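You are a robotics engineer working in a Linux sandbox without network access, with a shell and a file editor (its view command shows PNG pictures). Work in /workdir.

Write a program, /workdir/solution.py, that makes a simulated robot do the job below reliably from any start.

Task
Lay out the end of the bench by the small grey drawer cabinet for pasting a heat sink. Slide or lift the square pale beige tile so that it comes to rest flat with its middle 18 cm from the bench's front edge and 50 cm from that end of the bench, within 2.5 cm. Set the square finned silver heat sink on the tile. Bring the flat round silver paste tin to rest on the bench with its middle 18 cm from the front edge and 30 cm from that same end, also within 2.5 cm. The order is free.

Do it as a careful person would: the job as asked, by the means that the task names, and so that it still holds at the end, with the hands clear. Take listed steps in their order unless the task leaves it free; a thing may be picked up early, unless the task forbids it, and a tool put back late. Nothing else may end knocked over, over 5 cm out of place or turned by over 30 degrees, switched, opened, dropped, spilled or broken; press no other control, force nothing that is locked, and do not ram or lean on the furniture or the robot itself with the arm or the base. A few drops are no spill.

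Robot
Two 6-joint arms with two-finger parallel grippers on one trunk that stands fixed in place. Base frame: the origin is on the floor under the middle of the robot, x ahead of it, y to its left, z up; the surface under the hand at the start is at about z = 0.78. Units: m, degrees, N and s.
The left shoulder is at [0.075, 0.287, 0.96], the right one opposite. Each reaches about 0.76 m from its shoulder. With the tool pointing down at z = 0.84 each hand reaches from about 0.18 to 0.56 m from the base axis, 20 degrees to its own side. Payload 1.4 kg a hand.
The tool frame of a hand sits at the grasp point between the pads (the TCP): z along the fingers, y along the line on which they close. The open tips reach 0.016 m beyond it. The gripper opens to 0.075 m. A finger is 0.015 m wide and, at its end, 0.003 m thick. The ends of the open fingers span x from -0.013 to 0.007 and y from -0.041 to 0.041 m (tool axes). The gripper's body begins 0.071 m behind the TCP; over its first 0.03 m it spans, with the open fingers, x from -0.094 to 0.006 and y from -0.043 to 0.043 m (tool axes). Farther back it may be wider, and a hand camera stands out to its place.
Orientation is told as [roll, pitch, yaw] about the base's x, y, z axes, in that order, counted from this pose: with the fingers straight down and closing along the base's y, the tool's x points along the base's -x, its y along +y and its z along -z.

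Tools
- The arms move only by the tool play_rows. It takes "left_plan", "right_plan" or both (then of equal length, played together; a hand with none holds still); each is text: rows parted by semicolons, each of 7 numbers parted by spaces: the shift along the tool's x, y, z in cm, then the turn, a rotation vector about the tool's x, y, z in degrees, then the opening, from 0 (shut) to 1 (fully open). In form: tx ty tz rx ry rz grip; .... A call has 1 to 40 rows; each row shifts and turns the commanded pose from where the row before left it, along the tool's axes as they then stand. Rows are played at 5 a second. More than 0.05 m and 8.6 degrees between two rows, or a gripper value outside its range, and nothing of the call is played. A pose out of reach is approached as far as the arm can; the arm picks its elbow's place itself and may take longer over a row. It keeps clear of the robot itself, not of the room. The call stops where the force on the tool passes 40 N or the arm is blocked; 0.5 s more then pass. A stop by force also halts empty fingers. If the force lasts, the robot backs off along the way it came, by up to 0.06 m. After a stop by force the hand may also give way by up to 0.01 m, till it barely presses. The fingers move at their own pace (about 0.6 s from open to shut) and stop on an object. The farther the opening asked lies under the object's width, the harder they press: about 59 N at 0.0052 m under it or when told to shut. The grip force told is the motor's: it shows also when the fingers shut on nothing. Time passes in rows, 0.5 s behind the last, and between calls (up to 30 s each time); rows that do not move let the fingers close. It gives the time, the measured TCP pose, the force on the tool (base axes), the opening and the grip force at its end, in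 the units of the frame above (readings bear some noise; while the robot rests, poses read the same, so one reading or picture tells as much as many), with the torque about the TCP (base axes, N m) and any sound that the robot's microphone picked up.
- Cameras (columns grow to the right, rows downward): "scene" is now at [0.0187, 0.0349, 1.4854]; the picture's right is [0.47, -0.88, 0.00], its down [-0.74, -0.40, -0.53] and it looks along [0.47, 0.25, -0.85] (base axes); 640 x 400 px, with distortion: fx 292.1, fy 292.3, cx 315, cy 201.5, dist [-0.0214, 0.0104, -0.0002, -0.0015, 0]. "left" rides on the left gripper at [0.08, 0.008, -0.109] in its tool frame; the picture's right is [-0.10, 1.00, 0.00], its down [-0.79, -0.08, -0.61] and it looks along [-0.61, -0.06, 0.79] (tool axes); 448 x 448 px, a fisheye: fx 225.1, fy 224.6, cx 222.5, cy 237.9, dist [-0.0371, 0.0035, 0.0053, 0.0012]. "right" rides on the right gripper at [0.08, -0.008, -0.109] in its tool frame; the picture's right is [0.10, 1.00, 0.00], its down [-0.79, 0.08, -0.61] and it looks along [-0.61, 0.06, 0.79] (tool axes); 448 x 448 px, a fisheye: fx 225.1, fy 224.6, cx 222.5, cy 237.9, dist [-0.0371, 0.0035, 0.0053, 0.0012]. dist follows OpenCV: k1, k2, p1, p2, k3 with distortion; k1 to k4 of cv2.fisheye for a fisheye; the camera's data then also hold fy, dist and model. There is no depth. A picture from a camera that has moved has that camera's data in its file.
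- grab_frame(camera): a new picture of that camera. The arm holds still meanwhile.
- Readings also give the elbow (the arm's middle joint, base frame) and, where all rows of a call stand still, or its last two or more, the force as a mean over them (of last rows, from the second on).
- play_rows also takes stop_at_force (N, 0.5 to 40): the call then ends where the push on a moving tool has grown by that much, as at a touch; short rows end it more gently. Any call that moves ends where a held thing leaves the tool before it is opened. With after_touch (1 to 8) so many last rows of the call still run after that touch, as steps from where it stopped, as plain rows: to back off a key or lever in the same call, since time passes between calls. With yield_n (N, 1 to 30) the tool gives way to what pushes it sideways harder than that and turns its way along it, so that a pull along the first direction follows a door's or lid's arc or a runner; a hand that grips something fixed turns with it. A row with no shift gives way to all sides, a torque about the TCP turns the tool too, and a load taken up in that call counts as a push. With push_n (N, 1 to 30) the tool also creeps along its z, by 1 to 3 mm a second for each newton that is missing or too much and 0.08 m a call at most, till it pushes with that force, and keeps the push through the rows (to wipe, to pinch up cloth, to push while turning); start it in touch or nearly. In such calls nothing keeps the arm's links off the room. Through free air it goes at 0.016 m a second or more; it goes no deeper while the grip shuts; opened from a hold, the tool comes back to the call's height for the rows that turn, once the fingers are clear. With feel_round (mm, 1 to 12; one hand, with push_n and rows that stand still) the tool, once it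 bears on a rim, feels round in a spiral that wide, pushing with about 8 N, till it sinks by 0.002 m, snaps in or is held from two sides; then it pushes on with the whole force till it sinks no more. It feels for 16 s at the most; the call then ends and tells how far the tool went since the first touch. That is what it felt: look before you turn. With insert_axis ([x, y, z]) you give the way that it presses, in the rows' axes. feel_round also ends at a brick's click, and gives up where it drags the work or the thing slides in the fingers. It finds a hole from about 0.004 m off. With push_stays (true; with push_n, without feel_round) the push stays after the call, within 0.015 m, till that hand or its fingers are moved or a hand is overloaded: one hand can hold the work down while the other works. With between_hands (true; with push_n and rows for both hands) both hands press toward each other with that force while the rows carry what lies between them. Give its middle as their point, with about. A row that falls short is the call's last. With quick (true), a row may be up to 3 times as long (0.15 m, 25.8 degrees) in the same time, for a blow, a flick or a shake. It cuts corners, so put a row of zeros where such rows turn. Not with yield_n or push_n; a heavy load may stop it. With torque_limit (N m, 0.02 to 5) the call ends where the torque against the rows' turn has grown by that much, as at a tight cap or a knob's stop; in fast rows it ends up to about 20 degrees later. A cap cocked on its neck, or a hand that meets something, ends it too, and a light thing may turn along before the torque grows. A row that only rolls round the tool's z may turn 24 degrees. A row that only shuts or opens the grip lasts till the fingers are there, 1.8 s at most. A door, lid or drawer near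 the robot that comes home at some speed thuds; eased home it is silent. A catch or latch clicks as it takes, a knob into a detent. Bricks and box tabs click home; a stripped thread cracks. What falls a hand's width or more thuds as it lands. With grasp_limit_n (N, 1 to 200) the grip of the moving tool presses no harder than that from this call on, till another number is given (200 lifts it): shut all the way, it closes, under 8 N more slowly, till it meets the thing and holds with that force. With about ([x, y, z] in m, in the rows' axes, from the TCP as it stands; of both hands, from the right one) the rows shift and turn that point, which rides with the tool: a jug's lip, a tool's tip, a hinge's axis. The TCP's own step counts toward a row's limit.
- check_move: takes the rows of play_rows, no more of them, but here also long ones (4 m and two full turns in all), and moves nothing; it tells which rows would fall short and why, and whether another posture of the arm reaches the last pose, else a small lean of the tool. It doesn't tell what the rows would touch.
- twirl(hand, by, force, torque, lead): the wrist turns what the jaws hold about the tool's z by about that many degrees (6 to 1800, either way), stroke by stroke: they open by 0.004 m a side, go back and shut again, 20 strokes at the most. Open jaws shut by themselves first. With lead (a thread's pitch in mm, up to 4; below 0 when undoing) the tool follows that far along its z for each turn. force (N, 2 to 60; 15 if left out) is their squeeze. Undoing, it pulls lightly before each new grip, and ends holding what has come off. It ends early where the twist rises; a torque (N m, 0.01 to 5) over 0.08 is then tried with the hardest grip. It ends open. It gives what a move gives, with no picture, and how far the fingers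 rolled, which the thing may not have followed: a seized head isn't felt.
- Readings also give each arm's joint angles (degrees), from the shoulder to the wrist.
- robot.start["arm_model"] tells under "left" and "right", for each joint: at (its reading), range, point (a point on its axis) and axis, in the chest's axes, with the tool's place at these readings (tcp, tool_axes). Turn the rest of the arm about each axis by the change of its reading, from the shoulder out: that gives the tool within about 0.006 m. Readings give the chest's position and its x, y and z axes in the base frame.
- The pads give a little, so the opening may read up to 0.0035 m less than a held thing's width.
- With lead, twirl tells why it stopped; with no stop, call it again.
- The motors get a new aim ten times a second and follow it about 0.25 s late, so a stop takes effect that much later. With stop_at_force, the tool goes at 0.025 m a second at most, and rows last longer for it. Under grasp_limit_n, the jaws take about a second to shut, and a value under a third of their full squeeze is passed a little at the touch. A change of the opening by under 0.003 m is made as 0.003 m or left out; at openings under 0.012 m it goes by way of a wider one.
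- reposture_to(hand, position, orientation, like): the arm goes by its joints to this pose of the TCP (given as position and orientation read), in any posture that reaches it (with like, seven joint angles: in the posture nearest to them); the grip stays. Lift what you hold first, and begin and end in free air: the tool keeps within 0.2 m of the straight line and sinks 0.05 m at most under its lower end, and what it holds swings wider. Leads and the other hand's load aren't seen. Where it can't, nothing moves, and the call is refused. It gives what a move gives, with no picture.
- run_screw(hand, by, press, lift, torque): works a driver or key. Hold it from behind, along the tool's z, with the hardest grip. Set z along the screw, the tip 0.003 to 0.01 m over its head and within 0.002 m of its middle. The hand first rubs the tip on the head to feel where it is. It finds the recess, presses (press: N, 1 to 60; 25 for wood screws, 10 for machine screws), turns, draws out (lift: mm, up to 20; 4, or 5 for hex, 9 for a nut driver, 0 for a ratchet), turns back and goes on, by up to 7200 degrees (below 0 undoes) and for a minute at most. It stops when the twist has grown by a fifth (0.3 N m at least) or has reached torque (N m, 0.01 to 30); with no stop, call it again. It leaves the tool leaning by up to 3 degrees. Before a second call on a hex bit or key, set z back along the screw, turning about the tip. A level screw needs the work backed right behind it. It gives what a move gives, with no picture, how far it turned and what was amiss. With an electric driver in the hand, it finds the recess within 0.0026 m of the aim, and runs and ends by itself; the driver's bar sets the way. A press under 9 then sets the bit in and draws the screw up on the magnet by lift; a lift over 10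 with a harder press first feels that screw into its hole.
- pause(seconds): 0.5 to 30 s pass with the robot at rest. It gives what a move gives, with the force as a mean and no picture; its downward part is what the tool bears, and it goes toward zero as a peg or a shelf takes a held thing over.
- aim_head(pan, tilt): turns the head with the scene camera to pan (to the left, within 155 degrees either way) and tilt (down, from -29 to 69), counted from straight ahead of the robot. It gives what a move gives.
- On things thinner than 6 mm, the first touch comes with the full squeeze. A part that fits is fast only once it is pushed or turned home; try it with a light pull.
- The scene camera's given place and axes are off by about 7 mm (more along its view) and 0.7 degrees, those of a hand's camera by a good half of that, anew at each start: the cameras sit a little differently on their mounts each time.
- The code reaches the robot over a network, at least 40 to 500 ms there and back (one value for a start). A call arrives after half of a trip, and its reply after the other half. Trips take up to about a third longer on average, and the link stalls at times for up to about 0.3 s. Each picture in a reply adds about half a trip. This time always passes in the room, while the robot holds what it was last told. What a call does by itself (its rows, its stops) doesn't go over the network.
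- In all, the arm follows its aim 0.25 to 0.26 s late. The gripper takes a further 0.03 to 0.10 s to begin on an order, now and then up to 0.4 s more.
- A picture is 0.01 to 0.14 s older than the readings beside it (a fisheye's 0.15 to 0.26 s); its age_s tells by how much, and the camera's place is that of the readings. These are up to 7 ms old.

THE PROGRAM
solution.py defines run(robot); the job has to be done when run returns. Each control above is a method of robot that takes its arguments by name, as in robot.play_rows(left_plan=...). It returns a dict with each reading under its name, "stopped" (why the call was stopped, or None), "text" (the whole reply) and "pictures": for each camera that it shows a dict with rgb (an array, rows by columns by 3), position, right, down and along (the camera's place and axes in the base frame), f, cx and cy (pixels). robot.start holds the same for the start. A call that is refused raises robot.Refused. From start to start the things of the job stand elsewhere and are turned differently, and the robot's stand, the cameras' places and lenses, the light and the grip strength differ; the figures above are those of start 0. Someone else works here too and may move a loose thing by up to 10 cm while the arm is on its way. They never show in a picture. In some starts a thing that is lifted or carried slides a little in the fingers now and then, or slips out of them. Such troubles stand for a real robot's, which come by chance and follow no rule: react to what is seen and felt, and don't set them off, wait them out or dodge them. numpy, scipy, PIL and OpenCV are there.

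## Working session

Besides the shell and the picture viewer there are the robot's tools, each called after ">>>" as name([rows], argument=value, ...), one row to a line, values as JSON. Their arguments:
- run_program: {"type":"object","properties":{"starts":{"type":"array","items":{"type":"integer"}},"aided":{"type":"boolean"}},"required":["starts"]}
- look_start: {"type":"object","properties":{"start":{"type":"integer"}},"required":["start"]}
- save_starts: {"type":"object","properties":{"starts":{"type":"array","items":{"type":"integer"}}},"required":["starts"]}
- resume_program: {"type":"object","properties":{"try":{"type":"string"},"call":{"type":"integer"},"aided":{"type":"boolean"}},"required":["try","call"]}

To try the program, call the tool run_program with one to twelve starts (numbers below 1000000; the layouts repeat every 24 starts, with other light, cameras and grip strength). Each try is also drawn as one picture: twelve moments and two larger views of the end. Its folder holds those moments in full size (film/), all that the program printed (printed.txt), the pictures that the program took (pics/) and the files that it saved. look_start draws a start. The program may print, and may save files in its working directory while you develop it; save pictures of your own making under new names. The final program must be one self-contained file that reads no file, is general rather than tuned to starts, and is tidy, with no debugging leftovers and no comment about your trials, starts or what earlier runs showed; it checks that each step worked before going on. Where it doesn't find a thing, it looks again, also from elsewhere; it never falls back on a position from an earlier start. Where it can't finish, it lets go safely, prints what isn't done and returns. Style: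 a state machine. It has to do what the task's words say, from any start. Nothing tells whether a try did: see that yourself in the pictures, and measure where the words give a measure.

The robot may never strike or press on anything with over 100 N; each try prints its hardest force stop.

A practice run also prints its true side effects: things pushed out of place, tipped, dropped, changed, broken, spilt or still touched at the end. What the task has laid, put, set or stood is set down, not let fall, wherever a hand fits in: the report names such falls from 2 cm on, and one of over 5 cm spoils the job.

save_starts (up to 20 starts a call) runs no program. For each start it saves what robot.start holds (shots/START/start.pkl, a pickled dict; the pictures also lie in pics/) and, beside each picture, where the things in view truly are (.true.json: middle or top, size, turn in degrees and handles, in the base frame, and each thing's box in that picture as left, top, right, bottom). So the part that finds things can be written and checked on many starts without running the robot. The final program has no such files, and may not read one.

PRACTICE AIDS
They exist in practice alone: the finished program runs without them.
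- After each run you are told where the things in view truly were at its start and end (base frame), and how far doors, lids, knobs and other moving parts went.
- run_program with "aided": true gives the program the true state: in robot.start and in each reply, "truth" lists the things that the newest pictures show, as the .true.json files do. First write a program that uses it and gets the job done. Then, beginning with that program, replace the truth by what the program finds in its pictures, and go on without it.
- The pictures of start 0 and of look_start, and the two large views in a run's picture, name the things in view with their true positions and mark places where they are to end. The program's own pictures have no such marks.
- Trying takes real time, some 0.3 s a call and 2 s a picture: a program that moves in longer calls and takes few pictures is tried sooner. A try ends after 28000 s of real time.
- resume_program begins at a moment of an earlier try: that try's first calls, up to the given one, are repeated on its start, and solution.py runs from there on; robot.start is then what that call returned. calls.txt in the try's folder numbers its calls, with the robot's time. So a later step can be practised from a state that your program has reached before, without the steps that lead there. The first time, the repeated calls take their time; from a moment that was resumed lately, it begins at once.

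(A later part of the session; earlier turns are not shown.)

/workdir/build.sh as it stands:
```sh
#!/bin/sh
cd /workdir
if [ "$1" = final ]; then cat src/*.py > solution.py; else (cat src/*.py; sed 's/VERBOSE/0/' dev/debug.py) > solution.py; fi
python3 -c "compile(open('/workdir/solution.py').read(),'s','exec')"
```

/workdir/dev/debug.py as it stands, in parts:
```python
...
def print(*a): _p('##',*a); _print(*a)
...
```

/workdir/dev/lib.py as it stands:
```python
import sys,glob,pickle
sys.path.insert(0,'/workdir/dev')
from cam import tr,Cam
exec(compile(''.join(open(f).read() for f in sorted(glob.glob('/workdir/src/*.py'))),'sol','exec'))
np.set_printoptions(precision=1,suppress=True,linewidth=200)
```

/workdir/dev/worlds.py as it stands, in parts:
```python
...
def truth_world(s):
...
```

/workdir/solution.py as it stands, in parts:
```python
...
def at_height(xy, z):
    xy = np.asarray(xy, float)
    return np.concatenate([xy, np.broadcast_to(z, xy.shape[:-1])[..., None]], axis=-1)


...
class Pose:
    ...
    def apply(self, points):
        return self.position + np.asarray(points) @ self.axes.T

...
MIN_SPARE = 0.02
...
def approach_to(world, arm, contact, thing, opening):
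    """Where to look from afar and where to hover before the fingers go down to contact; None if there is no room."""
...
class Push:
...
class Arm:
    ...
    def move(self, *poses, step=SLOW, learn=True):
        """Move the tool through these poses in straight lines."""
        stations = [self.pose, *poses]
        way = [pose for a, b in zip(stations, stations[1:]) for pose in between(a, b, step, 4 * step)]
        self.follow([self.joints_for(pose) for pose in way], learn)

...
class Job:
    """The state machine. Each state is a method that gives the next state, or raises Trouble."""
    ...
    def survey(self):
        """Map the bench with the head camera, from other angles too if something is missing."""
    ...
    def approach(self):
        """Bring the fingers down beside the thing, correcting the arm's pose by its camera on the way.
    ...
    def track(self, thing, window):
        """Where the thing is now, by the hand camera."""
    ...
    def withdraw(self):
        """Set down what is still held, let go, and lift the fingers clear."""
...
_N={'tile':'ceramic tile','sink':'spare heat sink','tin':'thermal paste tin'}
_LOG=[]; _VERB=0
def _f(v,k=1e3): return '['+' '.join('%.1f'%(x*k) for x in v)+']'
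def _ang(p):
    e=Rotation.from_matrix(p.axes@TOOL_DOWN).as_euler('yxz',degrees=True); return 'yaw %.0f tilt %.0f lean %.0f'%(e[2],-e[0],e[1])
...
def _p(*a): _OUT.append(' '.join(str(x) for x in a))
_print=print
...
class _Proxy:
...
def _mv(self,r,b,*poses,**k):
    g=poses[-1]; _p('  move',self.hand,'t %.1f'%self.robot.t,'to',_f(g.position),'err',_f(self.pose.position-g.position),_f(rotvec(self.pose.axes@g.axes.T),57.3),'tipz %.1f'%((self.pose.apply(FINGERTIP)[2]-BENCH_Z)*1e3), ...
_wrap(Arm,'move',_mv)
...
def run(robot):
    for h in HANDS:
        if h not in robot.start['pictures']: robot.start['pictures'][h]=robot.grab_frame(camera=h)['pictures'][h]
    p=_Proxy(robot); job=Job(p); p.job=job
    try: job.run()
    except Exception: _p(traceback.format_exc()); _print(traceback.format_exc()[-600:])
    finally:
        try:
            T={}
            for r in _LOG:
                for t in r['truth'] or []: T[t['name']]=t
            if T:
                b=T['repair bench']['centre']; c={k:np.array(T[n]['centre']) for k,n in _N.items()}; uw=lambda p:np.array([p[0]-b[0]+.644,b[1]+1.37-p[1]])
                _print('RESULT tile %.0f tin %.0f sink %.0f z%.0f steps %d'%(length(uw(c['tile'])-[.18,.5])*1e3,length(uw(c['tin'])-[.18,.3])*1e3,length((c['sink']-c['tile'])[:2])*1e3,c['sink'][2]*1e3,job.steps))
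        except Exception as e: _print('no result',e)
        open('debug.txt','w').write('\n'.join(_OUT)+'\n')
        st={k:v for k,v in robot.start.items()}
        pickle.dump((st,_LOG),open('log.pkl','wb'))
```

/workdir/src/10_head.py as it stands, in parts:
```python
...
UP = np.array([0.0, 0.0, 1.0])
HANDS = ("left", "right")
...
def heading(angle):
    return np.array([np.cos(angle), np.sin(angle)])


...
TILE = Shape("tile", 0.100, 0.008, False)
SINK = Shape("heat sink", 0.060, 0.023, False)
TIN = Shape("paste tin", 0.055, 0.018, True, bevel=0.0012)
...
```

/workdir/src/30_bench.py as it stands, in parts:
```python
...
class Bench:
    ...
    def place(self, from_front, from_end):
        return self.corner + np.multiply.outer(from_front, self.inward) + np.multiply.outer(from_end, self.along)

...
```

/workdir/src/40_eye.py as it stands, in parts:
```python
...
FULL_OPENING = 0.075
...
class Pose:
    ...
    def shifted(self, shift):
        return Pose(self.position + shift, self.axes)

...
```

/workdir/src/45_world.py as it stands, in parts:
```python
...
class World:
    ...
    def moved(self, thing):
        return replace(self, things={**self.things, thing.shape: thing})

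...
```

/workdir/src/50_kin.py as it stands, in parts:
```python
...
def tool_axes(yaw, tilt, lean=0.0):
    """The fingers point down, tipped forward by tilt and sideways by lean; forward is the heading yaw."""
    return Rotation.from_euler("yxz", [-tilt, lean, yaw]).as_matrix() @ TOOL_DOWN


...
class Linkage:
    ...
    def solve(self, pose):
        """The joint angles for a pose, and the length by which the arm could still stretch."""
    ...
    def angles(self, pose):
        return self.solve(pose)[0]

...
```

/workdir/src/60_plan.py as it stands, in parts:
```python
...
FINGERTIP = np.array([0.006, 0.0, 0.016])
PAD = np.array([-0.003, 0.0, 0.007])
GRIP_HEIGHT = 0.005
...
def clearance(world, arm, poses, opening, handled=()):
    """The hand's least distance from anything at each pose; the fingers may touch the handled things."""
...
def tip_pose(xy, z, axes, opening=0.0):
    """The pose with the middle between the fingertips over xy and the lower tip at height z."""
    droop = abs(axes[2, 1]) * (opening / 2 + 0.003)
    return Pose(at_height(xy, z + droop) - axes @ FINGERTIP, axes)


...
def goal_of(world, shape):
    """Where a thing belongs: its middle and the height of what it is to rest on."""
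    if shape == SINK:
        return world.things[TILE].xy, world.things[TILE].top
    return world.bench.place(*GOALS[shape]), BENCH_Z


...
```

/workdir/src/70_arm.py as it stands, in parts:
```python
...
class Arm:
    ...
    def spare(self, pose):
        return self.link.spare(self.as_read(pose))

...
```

```bash
cd /workdir/dev && cat > t38.py <<'E'
from worlds import *
s=int(sys.argv[1]); w,L=truth_world(s)
w=w.moved(replace(w.things[TILE],xy=goal_of(w,TILE)[0])); w=w.moved(replace(w.things[SINK],xy=goal_of(w,SINK)[0],foot=goal_of(w,SINK)[1]))
t=w.things[TIN]
if len(sys.argv)>2: t=replace(t,xy=w.bench.place(float(sys.argv[2]),float(sys.argv[3]))); w=w.moved(t)
print(np.degrees(L['left'].link.limits).T)
for h in HANDS:
  arm=L[h]; R=[]
  for yaw,tilt,lean,aside,short in itertools.product(range(-20,100,5),(35,40,44,48,52),(-24,-16,-8,0,8),(0,-.005),(0,)):
    ya=np.radians(yaw); axes=tool_axes(ya,np.radians(tilt),np.radians(lean))
    tip=t.xy+aside*heading(ya+np.pi/2)-short*heading(ya)+(axes@(FINGERTIP-PAD))[:2]
    pose=tip_pose(tip,t.foot+GRIP_HEIGHT,axes,FULL_OPENING); sp=arm.spare(pose)
    if sp<0.005: continue
    gap=clearance(w,arm,[pose,pose.shifted(UP*.02)],FULL_OPENING,[TIN]).min()
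    if gap>0.003: R.append((min(gap,.02)+.3*min(sp,.04)-abs(lean)*2e-4,'%s yaw %d tilt %d lean %d aside %.0f gap %.1f sp %.0f st %.0f'%(h,yaw,tilt,lean,aside*1e3,gap*1e3,sp*1e3,arm.link.solve(pose)[1]*1e3),np.degrees(arm.link.angles(pose))))
  for r in sorted(R,key=lambda r:-r[0])[:14]: print(r[1],r[2])
E
python3 t38.py 0; python3 t38.py 9
```

```text
[[-173.   -28.  -161.2 -101.8  -88.  -118. ]
 [ 148.   178.    11.8   74.2   88.   118. ]]
left yaw 50 tilt 52 lean -16 aside -5 gap 5.0 sp 40 st 40 [-28.6  27.9 -45.5 -43.8  47.6 -73.6]
left yaw 50 tilt 48 lean -16 aside -5 gap 5.2 sp 39 st 39 [-27.5  28.3 -44.6 -45.8  43.3 -73.3]
left yaw 50 tilt 48 lean -16 aside 0 gap 4.6 sp 44 st 44 [-27.3  29.7 -47.4 -44.3  43.2 -73.2]
left yaw 50 tilt 52 lean -16 aside 0 gap 4.4 sp 45 st 45 [-28.5  29.3 -48.3 -42.3  47.6 -73.4]
left yaw 55 tilt 52 lean -16 aside 0 gap 7.4 sp 29 st 29 [-29.   24.8 -38.8 -53.   50.  -81. ]
left yaw 45 tilt 48 lean -16 aside -5 gap 3.6 sp 51 st 51 [-26.9  31.5 -51.6 -37.7  40.5 -66.9]
left yaw 45 tilt 52 lean -16 aside -5 gap 3.3 sp 55 st 55 [-28.   31.4 -53.2 -34.6  44.7 -66.7]
left yaw 55 tilt 52 lean -16 aside -5 gap 7.5 sp 24 st 24 [-29.   23.1 -35.3 -54.8  50.  -81.1]
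left yaw 50 tilt 52 lean -24 aside -5 gap 4.4 sp 67 st 67 [-28.2  33.8 -58.8 -29.1  46.  -74.3]
left yaw 45 tilt 52 lean -24 aside -5 gap 4.1 sp 80 st 80 [-27.4  36.2 -64.5 -21.4  42.5 -68. ]
left yaw 55 tilt 48 lean -16 aside -5 gap 7.1 sp 25 st 25 [-28.   24.  -35.5 -55.4  45.6 -80.3]
left yaw 55 tilt 52 lean -24 aside -5 gap 4.0 sp 52 st 52 [-28.8  30.6 -51.8 -38.2  49.2 -81.4]
left yaw 60 tilt 52 lean -24 aside 0 gap 3.0 sp 40 st 40 [-29.4  27.9 -45.5 -47.6  51.7 -89.1]
left yaw 55 tilt 48 lean -16 aside 0 gap 4.3 sp 30 st 30 [-27.9  25.8 -38.9 -53.7  45.6 -80.2]
right yaw 60 tilt 52 lean -16 aside -5 gap 10.4 sp 13 st 13 [ 34.7  15.8 -26.2 -26.6  10.5 -27.8]
right yaw 60 tilt 52 lean -16 aside 0 gap 9.1 sp 16 st 16 [ 35.2  16.8 -28.2 -25.6  10.2 -27.6]
right yaw 65 tilt 52 lean -16 aside -5 gap 10.2 sp 11 st 11 [ 33.8  14.5 -23.4 -29.   15.3 -31.6]
right yaw 55 tilt 52 lean -16 aside 0 gap 7.4 sp 16 st 16 [ 36.2  17.2 -29.  -24.6   5.4 -23.9]
right yaw 60 tilt 52 lean -8 aside 0 gap 9.0 sp 5 st 5 [ 33.5  11.2 -16.6 -34.   16.  -22.8]
right yaw 65 tilt 52 lean -16 aside 0 gap 8.1 sp 13 st 13 [ 34.2  15.8 -26.1 -27.5  15.  -31.3]
right yaw 55 tilt 52 lean -16 aside -5 gap 7.5 sp 15 st 15 [ 35.7  16.4 -27.5 -25.4   5.7 -24.2]
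right yaw 55 tilt 52 lean -8 aside 0 gap 7.6 sp 8 st 8 [ 34.4  13.2 -20.8 -30.8  11.3 -19. ]
right yaw 75 tilt 52 lean -24 aside 0 gap 6.9 sp 20 st 20 [ 33.6  18.5 -32.3 -22.9  19.5 -43.4]
right yaw 70 tilt 52 lean -24 aside 0 gap 5.6 sp 23 st 23 [ 34.7  19.6 -34.6 -20.5  14.6 -39.7]
right yaw 55 tilt 52 lean -8 aside -5 gap 7.4 sp 7 st 7 [ 34.   12.  -18.5 -32.1  11.7 -19.3]
right yaw 70 tilt 52 lean -16 aside -5 gap 8.8 sp 7 st 7 [ 32.8  12.2 -18.4 -32.8  19.9 -35.5]
right yaw 65 tilt 52 lean -24 aside 0 gap 4.3 sp 25 st 25 [ 35.7  20.1 -35.8 -19.1   9.6 -36.1]
right yaw 70 tilt 52 lean -16 aside 0 gap 7.1 sp 10 st 10 [ 33.2  14.1 -22.2 -30.8  19.6 -35.2]
[[-173.   -28.  -161.3 -101.8  -88.  -118. ]
 [ 148.   178.    11.7   74.2   88.   118. ]]
left yaw 40 tilt 48 lean -16 aside 0 gap 24.0 sp 69 st 69 [-29.1  35.7 -59.9 -31.5  38.9 -63.9]
left yaw 40 tilt 48 lean -16 aside -5 gap 20.8 sp 64 st 64 [-29.3  34.5 -57.7 -32.7  39.1 -64.1]
left yaw 45 tilt 44 lean -16 aside 0 gap 23.9 sp 54 st 54 [-28.6  33.3 -52.9 -41.2  37.6 -70. ]
left yaw 45 tilt 44 lean -16 aside -5 gap 20.3 sp 49 st 49 [-28.8  32.  -50.4 -42.5  37.7 -70.2]
left yaw 45 tilt 48 lean -16 aside 0 gap 24.4 sp 57 st 57 [-29.8  33.1 -54.3 -38.7  42.  -70.2]
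left yaw 45 tilt 48 lean -16 aside -5 gap 24.4 sp 52 st 52 [-29.9  31.9 -51.9 -40.   42.  -70.4]
left yaw 50 tilt 44 lean -16 aside 0 gap 23.5 sp 42 st 42 [-29.2  30.4 -46.7 -48.5  40.2 -76.4]
left yaw 50 tilt 48 lean -16 aside 0 gap 24.4 sp 43 st 43 [-30.4  29.9 -47.4 -47.1  44.6 -77. ]
left yaw 50 tilt 48 lean -16 aside -5 gap 24.4 sp 38 st 38 [-30.5  28.4 -44.5 -48.6  44.6 -77.1]
left yaw 50 tilt 44 lean -16 aside -5 gap 25.6 sp 37 st 37 [-29.3  28.9 -43.8 -50.   40.2 -76.5]
left yaw 50 tilt 40 lean -16 aside -5 gap 20.5 sp 36 st 36 [-28.1  29.1 -42.8 -51.6  35.8 -75.9]
left yaw 35 tilt 48 lean -16 aside 0 gap 18.5 sp 80 st 80 [-28.3  37.7 -64.5 -25.4  35.5 -58. ]
left yaw 45 tilt 40 lean -16 aside 0 gap 18.4 sp 50 st 50 [-27.4  33.1 -51.1 -43.8  33.3 -69.7]
left yaw 35 tilt 48 lean -24 aside 0 gap 21.9 sp 103 st 103 [-27.3  41.5 -73.7 -13.9  32.1 -59.9]
right yaw 60 tilt 48 lean -24 aside 0 gap 23.3 sp 41 st 41 [ 36.6  26.2 -45.8 -18.1   2.6 -32.9]
right yaw 65 tilt 48 lean -24 aside 0 gap 24.4 sp 41 st 41 [ 35.6  26.4 -46.  -18.4   7.4 -36.7]
right yaw 70 tilt 48 lean -24 aside 0 gap 25.6 sp 40 st 40 [ 34.5  26.2 -45.5 -19.4  12.1 -40.5]
right yaw 55 tilt 48 lean -24 aside 0 gap 22.4 sp 39 st 39 [ 37.7  25.7 -44.8 -18.6  -2.2 -29.2]
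right yaw 60 tilt 48 lean -24 aside -5 gap 23.0 sp 39 st 39 [ 36.2  25.6 -44.6 -18.7   2.9 -33.2]
right yaw 65 tilt 48 lean -24 aside -5 gap 23.4 sp 39 st 39 [ 35.1  25.6 -44.6 -19.1   7.7 -36.9]
right yaw 55 tilt 48 lean -24 aside -5 gap 23.0 sp 37 st 37 [ 37.2  25.2 -43.9 -19.1  -1.8 -29.5]
right yaw 70 tilt 48 lean -24 aside -5 gap 24.0 sp 37 st 37 [ 34.1  25.3 -43.8 -20.3  12.4 -40.7]
right yaw 55 tilt 48 lean -16 aside 0 gap 24.4 sp 31 st 31 [ 35.8  23.7 -39.6 -24.2   4.  -24.5]
right yaw 50 tilt 48 lean -24 aside 0 gap 21.8 sp 36 st 36 [ 38.7  24.8 -42.9 -19.9  -7.  -25.5]
right yaw 60 tilt 48 lean -16 aside 0 gap 24.4 sp 30 st 30 [ 34.8  23.6 -39.3 -24.8   8.6 -28.4]
right yaw 50 tilt 48 lean -16 aside 0 gap 24.4 sp 30 st 30 [ 36.8  23.4 -39.1 -24.3  -0.5 -20.6]
right yaw 50 tilt 48 lean -24 aside -5 gap 23.2 sp 35 st 35 [ 38.2  24.5 -42.3 -20.1  -6.6 -25.8]
right yaw 65 tilt 52 lean -24 aside 0 gap 18.4 sp 51 st 51 [ 34.8  27.8 -51.5 -11.2  10.4 -36.6]
```

```bash
cd /workdir && cat > dev/e7.py <<'E'


def _drag_options(world, arms, thing, way):
    out=[]
    for hand,yaw,tilt,lean in itertools.product(HANDS,range(-60,91,10),(20,30,40,48,54),(0,12,-12,24,-24)):
        axes=tool_axes(np.radians(yaw),np.radians(tilt),np.radians(lean)); arm=arms[hand]
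        pose=tip_pose(thing.xy,thing.top,axes,0.004); sp=arm.spare(pose)
        if sp<MIN_SPARE: continue
        gap=clearance(world,arm,[pose,pose.shifted(at_height(way*0.03,0.0))],0.004,[thing.shape]).min()
        out.append((50*min(gap,0.025)+8*min(sp,0.05)-abs(lean)*0.005-(tilt/80)**3,hand,pose,gap,sp))
    return sorted(out,key=lambda o:-o[0])
def run(robot):
    p=_Proxy(robot); job=Job(p); p.job=job
    try:
        job.survey()
        for shape,course,press in ((TIN,np.radians(-160),0.005),(SINK,np.radians(180),0.005),(TILE,np.radians(-120),0.005)):
            w=job.world; thing=w.things[shape]; way=heading(course)
            for _,hand,contact,gap,sp in _drag_options(w,job.arms,thing,way):
                ap=approach_to(w,job.arms[hand],contact,thing,0.004)
                if ap: break
            _print(shape.name,hand,_ang(contact),'gap %.0f sp %.0f'%(gap*1e3,sp*1e3))
            job.step=Push(hand,thing,thing.xy+0.06*way,0.004,contact,*ap); job.arm=arm=job.arms[hand]
            job.approach()
            for k in range(0,4):
                arm.move(contact.shifted(at_height(way*0.02*k,-press)),learn=False)
                try: thing=job.track(replace(thing,xy=thing.xy+way*0.012*(k>0)),0.025)
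                except Trouble as t: _print('   lost')
                T={t['name']:t for t in _LOG[-1]['truth']}; c=T[_N[{TIN:'tin',SINK:'sink',TILE:'tile'}[shape]]]
                _print('  tip',_f(arm.pose.apply(FINGERTIP)),'seen',_f(thing.xy),'true',_f(c['centre']),c['yaw'],c['tilt'],'F',p.last[hand+'_wrist_force'])
            job.withdraw(); job.survey()
    except Exception: _p(traceback.format_exc()); _print(traceback.format_exc()[-600:])
    finally:
        open('debug.txt','w').write('\n'.join(_OUT)+'\n'); pickle.dump((dict(robot.start),_LOG),open('log.pkl','wb'))
E
./build.sh && cat dev/e7.py >> solution.py
```

```text
(no output)
```

>>> run_program(starts=[48,57], aided=true)

```text
start 48: the program ran to its end; ended at 104 s after 61 calls; force stops 0; side effects: none; picture: runs/027_start48/film.png
truly, at the start (base frame, m): ceramic tile middle [0.49, -0.008, 0.784], turned -57.0 degrees; repair bench middle [0.934, -1.06, 0.39], turned 180.0 degrees; spare heat sink middle [0.527, 0.193, 0.791], turned 118.0 degrees; thermal paste tin middle [0.622, 0.111, 0.789], turned 130.0 degrees; second left small parts cabinet drawer middle [0.655, 0.22, 0.955], slid to 0.0 (shut 0.0, open 0.125); top left small parts cabinet drawer middle [0.655, 0.22, 1.028], slid to 0.0 (shut 0.0, open 0.125); bottom left small parts cabinet drawer middle [0.655, 0.22, 0.809], slid to 0.0 (shut 0.0, open 0.125); job card middle [0.625, -0.11, 0.78], turned -99.0 degrees
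truly, at the end (base frame, m): ceramic tile middle [0.49, -0.009, 0.784], turned -57.0 degrees; repair bench middle [0.934, -1.06, 0.39], turned 180.0 degrees; spare heat sink middle [0.523, 0.193, 0.791], turned 118.0 degrees; thermal paste tin middle [0.621, 0.11, 0.789], turned 128.0 degrees
truly, parts that move: second left small parts cabinet drawer slides from 0 (shut) to 125 (open) mm: 0 at the start, 0 to 0 on the way, 0 at the end; top left small parts cabinet drawer slides from 0 (shut) to 125 (open) mm: 0 at the start, 0 to 0 on the way, 0 at the end; bottom left small parts cabinet drawer slides from 0 (shut) to 125 (open) mm: 0 at the start, 0 to 0 on the way, 0 at the end; third left small parts cabinet drawer slides from 0 (shut) to 125 (open) mm: 0 at the start, 0 to 0 on the way, 0 at the end; third second small parts cabinet drawer slides from 0 (shut) to 125 (open) mm: 0 at the start, 0 to 0 on the way, 0 at the end; bottom second small parts cabinet drawer slides from 0 (shut) to 125 (open) mm: 0 at the start, 0 to 0 on the way, 0 at the end; second second small parts cabinet drawer slides from 0 (shut) to 125 (open) mm: 0 at the start, 0 to 0 on the way, 0 at the end; top second small parts cabinet drawer slides from 0 (shut) to 125 (open) mm: 0 at the start, 0 to 0 on the way, 0 at the end
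paste tin left yaw -10 tilt 40 lean 24 gap 15 sp 46
  tip [627.8 117.9 799.8] seen [623.6 117.9] true [622.0 111.0 789.0] 130.0 0 F [0.7, -0.9, 2.4]
  tip [612.7 110.2 797.2] seen [614.2 115.7] true [621.0 111.0 789.0] 129.0 0 F [5.5, -2.4, -0.2]
  tip [586.5 106.5 790.5] seen [601.0 116.2] true [621.0 110.0 789.0] 128.0 0 F [2.0, -0.8, -1.1]
  tip [567.5 98.9 788.2] seen [591.3 116.0] true [621.0 110.0 789.0] 128.0 0 F [5.0, -2.9, -1.0]
heat sink left yaw -0 tilt 30 lean 0 gap 25 sp 118
  tip [527.4 198.1 804.3] seen [527.2 197.3] true [527.0 193.0 791.0] 118.0 0 F [0.4, 0.9, 4.3]
  tip [519.4 197.3 804.5] seen [525.9 196.6] true [526.0 193.0 791.0] 118.0 0 F [4.9, -0.7, -0.3]
  tip [499.8 198.0 804.1] seen [522.5 196.8] true [524.0 193.0 791.0] 118.0 0 F [5.6, -0.3, 0.3]
   lost
  tip [468.4 198.2 795.5] seen [522.5 196.8] true [523.0 193.0 791.0] 118.0 0 F [4.6, -0.8, -1.5]
tile left yaw -60 tilt 30 lean 0 gap 62 sp 72
  tip [492.3 -2.4 789.9] seen [493.4 -1.9] true [490.0 -8.0 784.0] -57.0 0 F [-1.4, 1.1, 5.5]
  tip [491.0 -4.4 790.0] seen [492.2 -3.9] true [490.0 -8.0 784.0] -57.0 0 F [-3.2, 5.8, 4.9]
  tip [478.0 -38.5 790.6] seen [492.7 -3.2] true [490.0 -9.0 784.0] -57.0 0 F [-4.4, 4.8, 4.1]
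  tip [473.3 -49.9 790.3] seen [492.3 -3.6] true [490.0 -9.0 784.0] -57.0 0 F [-4.5, 6.4, 3.3]

start 57: the program ran to its end; ended at 53 s after 28 calls; force stops 0; side effects: none; picture: runs/027_start57/film.png
truly, at the start (base frame, m): ceramic tile middle [0.363, -0.003, 0.784], turned -24.0 degrees; repair bench middle [0.934, -1.06, 0.39], turned 180.0 degrees; spare heat sink middle [0.52, 0.247, 0.791], turned 145.0 degrees; thermal paste tin middle [0.606, 0.088, 0.789], turned -18.0 degrees; top left small parts cabinet drawer middle [0.655, 0.22, 1.028], slid to 0.0 (shut 0.0, open 0.125); third left small parts cabinet drawer middle [0.655, 0.22, 0.882], slid to 0.0 (shut 0.0, open 0.125); bottom left small parts cabinet drawer middle [0.655, 0.22, 0.809], slid to 0.0 (shut 0.0, open 0.125); job card middle [0.625, -0.11, 0.78], turned -99.0 degrees
truly, at the end (base frame, m): ceramic tile middle [0.363, -0.003, 0.784], turned -24.0 degrees; repair bench middle [0.934, -1.06, 0.39], turned 180.0 degrees; spare heat sink middle [0.446, 0.229, 0.791], turned 141.0 degrees; thermal paste tin middle [0.602, 0.086, 0.789], turned -23.0 degrees; bottom left small parts cabinet drawer middle [0.655, 0.22, 0.809], slid to 0.0 (shut 0.0, open 0.125); third left small parts cabinet drawer middle [0.655, 0.22, 0.882], slid to 0.0 (shut 0.0, open 0.125); spare capacitor middle [0.66, 0.181, 0.872], turned 171.0 degrees; second left small parts cabinet drawer middle [0.655, 0.22, 0.955], slid to 0.0 (shut 0.0, open 0.125); top left small parts cabinet drawer middle [0.655, 0.22, 1.028], slid to 0.0 (shut 0.0, open 0.125); bottom second small parts cabinet drawer middle [0.752, 0.22, 0.809], slid to 0.0 (shut 0.0, open 0.125); third second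 small parts cabinet drawer middle [0.752, 0.22, 0.882], slid to 0.0 (shut 0.0, open 0.125); second second small parts cabinet drawer middle [0.752, 0.22, 0.955], slid to 0.0 (shut 0.0, open 0.125); top second small parts cabinet drawer middle [0.752, 0.22, 1.028], slid to 0.0 (shut 0.0, open 0.125); bottom third small parts cabinet drawer middle [0.849, 0.22, 0.809], slid to 0.0 (shut 0.0, open 0.125); third third small parts cabinet drawer middle [0.849, 0.22, 0.882], slid to 0.0 (shut 0.0, open 0.125); second third small parts cabinet drawer middle [0.849, 0.22, 0.955], slid to 0.0 (shut 0.0, open 0.125)
truly, parts that move: top left small parts cabinet drawer slides from 0 (shut) to 125 (open) mm: 0 at the start, 0 to 0 on the way, 0 at the end; third left small parts cabinet drawer slides from 0 (shut) to 125 (open) mm: 0 at the start, 0 to 0 on the way, 0 at the end; bottom left small parts cabinet drawer slides from 0 (shut) to 125 (open) mm: 0 at the start, 0 to 0 on the way, 0 at the end; second left small parts cabinet drawer slides from 0 (shut) to 125 (open) mm: 0 at the start, 0 to 0 on the way, 0 at the end; third second small parts cabinet drawer slides from 0 (shut) to 125 (open) mm: 0 at the start, 0 to 0 on the way, 0 at the end; bottom second small parts cabinet drawer slides from 0 (shut) to 125 (open) mm: 0 at the start, 0 to 0 on the way, 0 at the end; second second small parts cabinet drawer slides from 0 (shut) to 125 (open) mm: 0 at the start, 0 to 0 on the way, 0 at the end; top second small parts cabinet drawer slides from 0 (shut) to 125 (open) mm: 0 at the start, 0 to 0 on the way, 0 at the end
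paste tin left yaw -50 tilt 30 lean 24 gap 27 sp 58
  tip [620.9 88.8 802.8] seen [613.4 90.4] true [606.0 88.0 789.0] -18.0 0 F [1.0, -0.8, 4.9]
  tip [609.4 82.1 798.8] seen [605.9 91.3] true [605.0 87.0 789.0] -19.0 0 F [6.5, -0.8, 0.7]
  tip [580.3 75.8 792.1] seen [594.3 95.5] true [602.0 86.0 789.0] -23.0 0 F [-3.1, 2.5, 0.6]
  tip [558.5 69.1 783.2] seen [585.3 98.4] true [602.0 86.0 789.0] -23.0 0 F [4.7, -2.8, -0.6]
heat sink left yaw -0 tilt 30 lean 0 gap 28 sp 134
Traceback (most recent call last):
  File "solution.py", line 1759, in run
    job.approach()
    ~~~~~~~~~~~~^^
  File "solution.py", line 1702, in w
    r=fn(self,*a,**k)
  File "solution.py", line 1513, in approach
    raise Trouble(f"the {thing.shape.name} seems to have been moved")
<run_path>.Trouble: the heat sink seems to have been moved
```

```bash
cd /workdir/dev && cat t30.py; echo ------; cat t31.py; echo ------; cat t17.py; echo -----; cat t27.py; echo ----; cat pics.py; grep -n "TIN\|tin" ../runs/025_start48/debug.txt | tail -12 | cut -c1-220
```

```text
from ov import *
import glob,os,re
def tin_pics(minrun=12):
    out=[]
    for d in sorted(glob.glob('/workdir/runs/*')):
        run=os.path.basename(d)
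        if not os.path.exists(d+'/log.pkl') or int(run[:3])<minrun: continue
        cur=None; k=0
        for l in open(d+'/debug.txt'):
            if l.startswith('  plan'): cur=l if 'Carry paste' in l else None; k=0
            m=re.match(r'   pic (\d+) (left|right)',l)
            if m and cur: out.append((run,int(m[1]),k,int(re.search(r'tilt (-?\d+)',cur)[1]))); k+=1
    return out
if __name__=='__main__':
    P=[p for p in tin_pics() if p[3]>=40 and p[2]==1]; seen=set(); ims=[]
    for run,i,k,tilt in P:
        if run[4:] in seen: continue
        seen.add(run[4:]); st,log=load(run); r=log[i]; v=rec_view(r); w=rec_world(r); tin=w.things[TIN]
        pose=sight_again(v,Pose(*r['pose']),tin) or Pose(*r['pose']); m=mounted(v,pose)
        c=m.project(at_height(tin.xy,tin.top-.009)); K=3.2; x0,y0=int(c[0])-65,int(c[1])-48
        rgb=(255*(v.rgb/255)**0.6).astype(np.uint8)[y0:y0+96,x0:x0+130]
        im=cv2.resize(rgb[...,::-1],None,fx=K,fy=K,interpolation=cv2.INTER_CUBIC)
        for z in (tin.foot,tin.top):
            for p in m.project(at_height(tin.outline(24)[0],z)): cv2.circle(im,tuple(np.round((p-[x0,y0]+.5)*K-.5).astype(int).tolist()),1,(0,0,255),-1)
        cv2.putText(im,f'{run} {i} t{tilt}',(4,14),0,0.5,(0,255,255),1); ims.append(im)
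    print(len(ims)); grid(ims[:16],4)
------
from t30 import *
from multiprocessing import Pool
def lid_fit(v,pose,tin,inset=0.0012):
    xy,n=tin.outline(); mark=(*rim(xy-inset*n,n,tin.top),np.zeros(len(xy)))
    return fit_pose(v,pose,[mark],(4,3,2,2),0.02,0.02,0.003)
def work(p):
    run,i,k,tilt=p; st,log=load(run); r=log[i]; v=rec_view(r); w=rec_world(r); tin=w.things[TIN]
    p0=Pose(*r['pose']); pose=sight_thing(v,p0,tin,0.03,0.03)
    if pose is None: return None
    f,met,seen=lid_fit(v,pose,tin); c=at_height(tin.xy,tin.top)
    rng=length(c-f.apply(v.position)); elev=np.degrees(np.arcsin((f.apply(v.position)-c)[2]/rng))
    T=[t for t in r['truth'] if 'paste tin' in t['name']][0]; rd=Pose(*r['read'])
    rtrue=length(at_height(T['centre'][:2],tin.top)-rd.apply(v.position))
    # silhouette profile at the fitted pose
    m=mounted(v,f); d=tin.xy-m.position[:2]; D=length(d); out=[]
    rs=np.arange(0.022,0.0331,0.0002)
    for sgn in (1,-1):
        a=bearing(d)+sgn*(np.pi/2+np.arcsin(.0275/D)); n=heading(a)
        pts=np.array([[at_height(tin.xy+rr*n,z) for z in np.linspace(tin.foot+.003,tin.top-.004,16)] for rr in rs])
        px=m.project(pts); prof=np.stack([m.sample(px,v.rgb[...,c]) for c in range(3)],-1).mean(1)
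        out.append(prof)
    return dict(p=p,rng=rng,elev=elev,met=met,seen=seen,rtrue=rtrue,rprior=length(c-p0.apply(v.position)),prof=out)
if __name__=='__main__':
    with Pool(8) as pl: R=[r for r in pl.map(work,tin_pics()) if r]
    pickle.dump(R,open('/workdir/v/tin.pkl','wb'))
    by={}
    for r in R:
        if r['p'][2]==0: key=r['p'][:2]
        if r['p'][2]<=1: by.setdefault(key,[]).append(r)
    for key,rs in sorted(by.items(),key=lambda kv:-kv[1][0]['p'][3]):
        print(key,'t',rs[0]['p'][3],' | '.join('el %2.0f rng %3.0f -read %+5.1f -prior %+5.1f met %.2f'%(r['elev'],r['rng']*1e3,(r['rng']-r['rtrue'])*1e3,(r['rng']-r['rprior'])*1e3,r['met']) for r in rs))
    import matplotlib; matplotlib.use('Agg'); import matplotlib.pyplot as plt
    S=[r for r in R if r['p'][2]==1 and r['p'][3]>=30][:24]; fig,ax=plt.subplots(4,6,figsize=(16,8))
    for a,r in zip(ax.ravel(),S):
        for pr in r['prof']: a.plot(np.arange(22,33.1,.2),pr.mean(1))
        a.axvline(27.5,c='k',lw=.5); a.set_title('%s %d t%d'%(r['p'][0],r['p'][1],r['p'][3]),fontsize=8)
    plt.tight_layout(); plt.savefig('/workdir/v/a.png',dpi=95)
------
from ov import *
import time
for run in sys.argv[1:]:
    st,log=load(run)
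    for i,r in enumerate(log):
        if r['cam']!='scene': continue
        v=View(r['pic']); t0=time.time(); w=map_bench(v); T=tr(r) if r['truth'] else {}
        out=[]
        for k,sh in (('tile',TILE),('sink',SINK),('tin',TIN)):
            t=w.things.get(sh)
            out.append('%s %s'%(k,'NONE' if t is None else '%s f%d m%.2f'%(((t.xy-T[k]['centre'][:2])*1e3).round() if k in T else '',round((t.foot-BENCH_Z)*1e3),t.match)))
        print(run,i,*out,'%.1fs'%(time.time()-t0))
-----
from ov import *
import glob,os
from multiprocessing import Pool
def work(run):
    st,log=load(run); res=[]
    for i,r in enumerate(log):
        if r['cam']!='scene' or not r['truth']: continue
        T={t['name']:t for t in r['truth']}
        if 'ceramic tile' not in T or 'spare heat sink' not in T: continue
        v=View(r['pic']); b=find_bench(v)
        if b is None: continue
        th=find_things(v,b)
        if TILE not in th: res.append((run,i,'notile')); continue
        tile=th[TILE]; rel=(np.array(T['spare heat sink']['centre'])-T['ceramic tile']['centre'])
        s=sink_on(v,tile)
        on=rel[2]>0.010
        if s is None: res.append((run,i,on,None)); continue
        res.append((run,i,on,s.match,length(s.xy-tile.xy-rel[:2])*1e3,length(s.xy-tile.xy)*1e3,np.mean(tile.gap(s.outline()[0])>0)))
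    return res
if __name__=='__main__':
    runs=[os.path.basename(d) for d in sorted(glob.glob('/workdir/runs/*')) if os.path.exists(d+'/log.pkl') and int(os.path.basename(d)[:3])>=12]
    with Pool(8) as p: R=sum(p.map(work,runs),[])
    print(len(R),'notile',[r[:2] for r in R if r[2]=='notile'])
    R=[r for r in R if r[2]!='notile']
    print('on, missed',[r[:2] for r in R if r[2] and r[3] is None])
    tp=sorted([r for r in R if r[2] and r[3]],key=lambda r:r[3]); print('true',len(tp),'maxerr %.1f'%max(r[4] for r in tp))
    for r in tp[:6]: print('  ',r[0],r[1],'m %.2f err %.0f off %.0f share %.2f'%r[3:])
    fp=sorted([r for r in R if not r[2] and r[3]],key=lambda r:-r[3]); print('false',len(fp),'of',sum(not r[2] for r in R))
    for r in fp[:20]: print('  ',r[0],r[1],'m %.2f err %.0f off %.0f share %.2f'%r[3:])
----
from worlds import *
from PIL import Image
def pic(run,name):
    d=json.load(open(f'/workdir/runs/{run}/pics/{name}.json')); d['rgb']=np.array(Image.open(f'/workdir/runs/{run}/pics/{name}.png').convert('RGB')); return d
def names(run,cam): return sorted(f.split('/')[-1][:-4] for f in glob.glob(f'/workdir/runs/{run}/pics/*_{cam}.png'))
def wdesc(w): return 'corner %s ang %.1f cab %s '%((w.bench.corner*1e3).round(),np.degrees(bearing(w.bench.inward)),np.round(np.array(w.bench.cabinet)*1e3))+' '.join('%s %s'%(t.shape.name[-4:],np.round(np.array(w.bench.measure(t.xy))*1e3)) for t in w.things.values())
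62:   pic 15 left call 45 tile [469.0 -190.0 784.0] y-53 t0 sink [527.0 193.0 791.0] y118 t0 tin [622.0 111.0 789.0] y130 t0
72:   pic 16 left call 54 tile [469.0 -190.0 784.0] y-53 t0 sink [489.0 -60.0 818.0] y40 t1 tin [622.0 111.0 789.0] y130 t0
76:   pic 17 left call 57 tile [469.0 -190.0 784.0] y-53 t0 sink [472.0 -190.0 819.0] y40 t1 tin [622.0 111.0 789.0] y130 t0
84:   pic 18 scene call 65 tile [469.0 -190.0 784.0] y-53 t0 sink [471.0 -192.0 799.0] y40 t0 tin [622.0 111.0 789.0] y130 t0
87:  world [289.6 312.4] ang 0.5 [314.0 162.0] paste tin [625.0 117.7] uw[333.7 197.7] y0 f0 m1.00 tile [473.2 -184.5] uw[179.1 498.6] y37 f0 m0.65 heat sink [474.5 -185.5] uw[180.4 499.6] y40 f8 m0.48
88:  plan Carry paste tin left yaw 50 tilt 48 lean -8 -> [472.3 14.1] [180.0 300.0]
90:   pic 19 left call 68 tile [469.0 -190.0 784.0] y-53 t0 sink [471.0 -192.0 799.0] y40 t0 tin [622.0 111.0 789.0] y130 t0
95:   pic 20 left call 72 tile [469.0 -190.0 784.0] y-53 t0 sink [471.0 -192.0 799.0] y40 t0 tin [622.0 111.0 789.0] y130 t0
99:## Trouble in grasp: the fingers didn't close on the paste tin
103:   pic 21 scene call 81 tile [469.0 -190.0 784.0] y-53 t0 sink [471.0 -192.0 799.0] y40 t0 tin [636.0 118.0 789.0] y128 t0
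105:  world [289.8 312.4] ang 0.5 [314.0 162.0] paste tin [638.7 124.1] uw[347.3 191.3] y0 f0 m0.99 tile [473.2 -184.5] uw[179.1 498.5] y37 f0 m0.65 heat sink [474.4 -185.5] uw[180.4 499.5] y40 f8 m0.48
107:## Not done: the paste tin is 19.9 cm from its place
```

```bash
cd /workdir && python3 - <<'E'
import re,glob,numpy as np
rows=[]
for f in sorted(glob.glob('runs/0[12]*_start*/debug.txt')):
    prev=None; st=''
    for l in open(f):
        if re.match(r'[A-Z_]+ t',l): st=l.split()[0]; prev=None
        m=re.match(r'  move (\w+) t \S+ to (\[.*?\]) err \[(.*?)\]',l)
        if m:
            e=np.linalg.norm([float(x) for x in m[3].split()])
            if prev and prev[0]==m[2]: rows.append((f.split('/')[1],st,prev[1],e))
            prev=(m[2],e)
        elif 'correct' in l or 'pic' in l: prev=None
print(len(rows))
for r in rows:
    if r[3]>5.5: print('%s %s %.1f -> %.1f'%r)
E
```

```text
312
011_start27 APPROACH 3.8 -> 5.6
013_start26 CARRY 12.3 -> 7.1
013_start29 CARRY 5.6 -> 5.5
013_start30 APPROACH 16.0 -> 11.5
013_start30 APPROACH 11.5 -> 10.5
013_start30 APPROACH 8.8 -> 9.3
013_start30 APPROACH 9.3 -> 8.8
013_start30 APPROACH 9.1 -> 8.8
013_start30 APPROACH 8.8 -> 9.4
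013_start30 APPROACH 8.7 -> 9.2
013_start30 APPROACH 9.2 -> 8.5
013_start30 APPROACH 14.8 -> 10.4
013_start30 APPROACH 10.4 -> 9.1
013_start30 APPROACH 7.7 -> 7.1
013_start30 APPROACH 7.1 -> 7.8
013_start30 APPROACH 8.4 -> 8.5
013_start30 APPROACH 8.5 -> 8.4
013_start30 APPROACH 8.1 -> 7.6
013_start30 APPROACH 7.6 -> 8.2
013_start30 APPROACH 16.1 -> 10.4
013_start30 APPROACH 10.4 -> 8.2
013_start30 APPROACH 6.3 -> 6.4
013_start30 APPROACH 6.4 -> 7.1
013_start30 APPROACH 6.7 -> 6.7
013_start30 APPROACH 6.7 -> 6.8
013_start30 APPROACH 6.7 -> 6.5
013_start30 APPROACH 6.5 -> 6.7
013_start30 APPROACH 16.0 -> 10.2
013_start30 APPROACH 10.2 -> 10.4
013_start30 APPROACH 8.7 -> 8.8
013_start30 APPROACH 8.8 -> 9.2
013_start30 APPROACH 8.5 -> 8.9
013_start30 APPROACH 8.9 -> 9.4
013_start30 APPROACH 9.8 -> 9.9
013_start30 APPROACH 9.9 -> 9.5
013_start30 APPROACH 13.0 -> 8.9
013_start30 APPROACH 8.9 -> 10.3
013_start30 APPROACH 7.1 -> 7.1
013_start30 APPROACH 7.1 -> 6.8
013_start30 APPROACH 6.4 -> 6.4
013_start30 APPROACH 6.4 -> 7.7
013_start30 APPROACH 7.4 -> 6.8
013_start30 APPROACH 6.8 -> 6.0
013_start30 APPROACH 13.4 -> 11.5
013_start30 APPROACH 11.5 -> 10.2
013_start30 APPROACH 9.6 -> 9.4
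013_start30 APPROACH 9.4 -> 10.2
013_start30 APPROACH 9.1 -> 8.9
013_start30 APPROACH 8.9 -> 10.0
013_start30 APPROACH 9.0 -> 9.6
013_start30 APPROACH 9.6 -> 9.4
013_start30 APPROACH 19.9 -> 21.0
013_start30 APPROACH 21.0 -> 21.8
013_start30 APPROACH 22.0 -> 21.7
013_start30 APPROACH 21.7 -> 20.5
013_start30 APPROACH 21.3 -> 20.6
013_start30 APPROACH 20.6 -> 22.6
013_start30 APPROACH 21.5 -> 20.7
013_start30 APPROACH 20.7 -> 22.6
013_start30 APPROACH 188.4 -> 188.3
013_start30 APPROACH 188.3 -> 188.3
013_start30 APPROACH 19.4 -> 16.0
013_start30 APPROACH 16.0 -> 16.8
013_start30 APPROACH 17.3 -> 15.3
013_start30 APPROACH 15.3 -> 17.3
013_start30 APPROACH 16.6 -> 14.6
013_start30 APPROACH 14.6 -> 15.9
013_start30 APPROACH 14.3 -> 17.6
013_start30 APPROACH 17.6 -> 15.0
013_start30 APPROACH 190.0 -> 189.9
013_start30 APPROACH 189.9 -> 189.9
013_start30 APPROACH 189.8 -> 189.8
013_start30 APPROACH 189.8 -> 189.8
013_start30 APPROACH 189.8 -> 189.7
013_start30 APPROACH 189.7 -> 189.7
013_start30 APPROACH 189.7 -> 189.7
013_start30 APPROACH 189.7 -> 189.7
013_start30 APPROACH 88.6 -> 96.9
013_start30 APPROACH 96.9 -> 95.8
013_start30 APPROACH 96.4 -> 95.9
013_start30 APPROACH 95.9 -> 95.0
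013_start30 APPROACH 96.4 -> 96.4
013_start30 APPROACH 96.4 -> 95.9
013_start30 APPROACH 96.2 -> 96.6
013_start30 APPROACH 96.6 -> 96.7
013_start31 CARRY 12.0 -> 7.7
016_start30 CARRY 7.7 -> 7.8
016_start30 CARRY 7.8 -> 7.5
016_start30 CARRY 5.9 -> 5.7
016_start30 CARRY 12.4 -> 11.5
016_start30 CARRY 11.5 -> 8.8
016_start32 CARRY 11.8 -> 6.6
016_start33 CARRY 10.0 -> 8.4
017_start38 CARRY 11.2 -> 10.4
017_start40 CARRY 11.4 -> 8.9
017_start41 APPROACH 4.6 -> 6.7
017_start41 APPROACH 3.9 -> 7.8
017_start41 CARRY 11.7 -> 11.3
017_start41 CARRY 11.2 -> 10.2
019_start37 CARRY 10.5 -> 7.4
020_start41 CARRY 11.6 -> 5.7
020_start41 CARRY 5.7 -> 5.5
021_start41 CARRY 11.9 -> 7.5
021_start43 CARRY 11.0 -> 5.8
021_start45 CARRY 11.7 -> 6.8
021_start47 CARRY 12.3 -> 6.1
022_start2 CARRY 5.5 -> 6.0
023_start17 CARRY 12.6 -> 6.9
025_start57 APPROACH 13.9 -> 11.8
025_start57 APPROACH 11.8 -> 9.4
025_start57 APPROACH 8.2 -> 7.7
025_start57 APPROACH 7.7 -> 7.6
025_start57 APPROACH 7.6 -> 7.3
025_start57 APPROACH 7.3 -> 7.4
025_start57 APPROACH 7.1 -> 7.2
025_start57 APPROACH 7.2 -> 7.2
025_start57 APPROACH 13.9 -> 11.2
025_start57 APPROACH 11.2 -> 9.8
025_start57 APPROACH 8.0 -> 7.5
025_start57 APPROACH 7.5 -> 7.3
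025_start57 APPROACH 7.6 -> 6.6
025_start57 APPROACH 6.6 -> 6.3
025_start57 APPROACH 5.6 -> 5.7
025_start57 APPROACH 5.7 -> 7.4
025_start57 CARRY 11.3 -> 11.3
```

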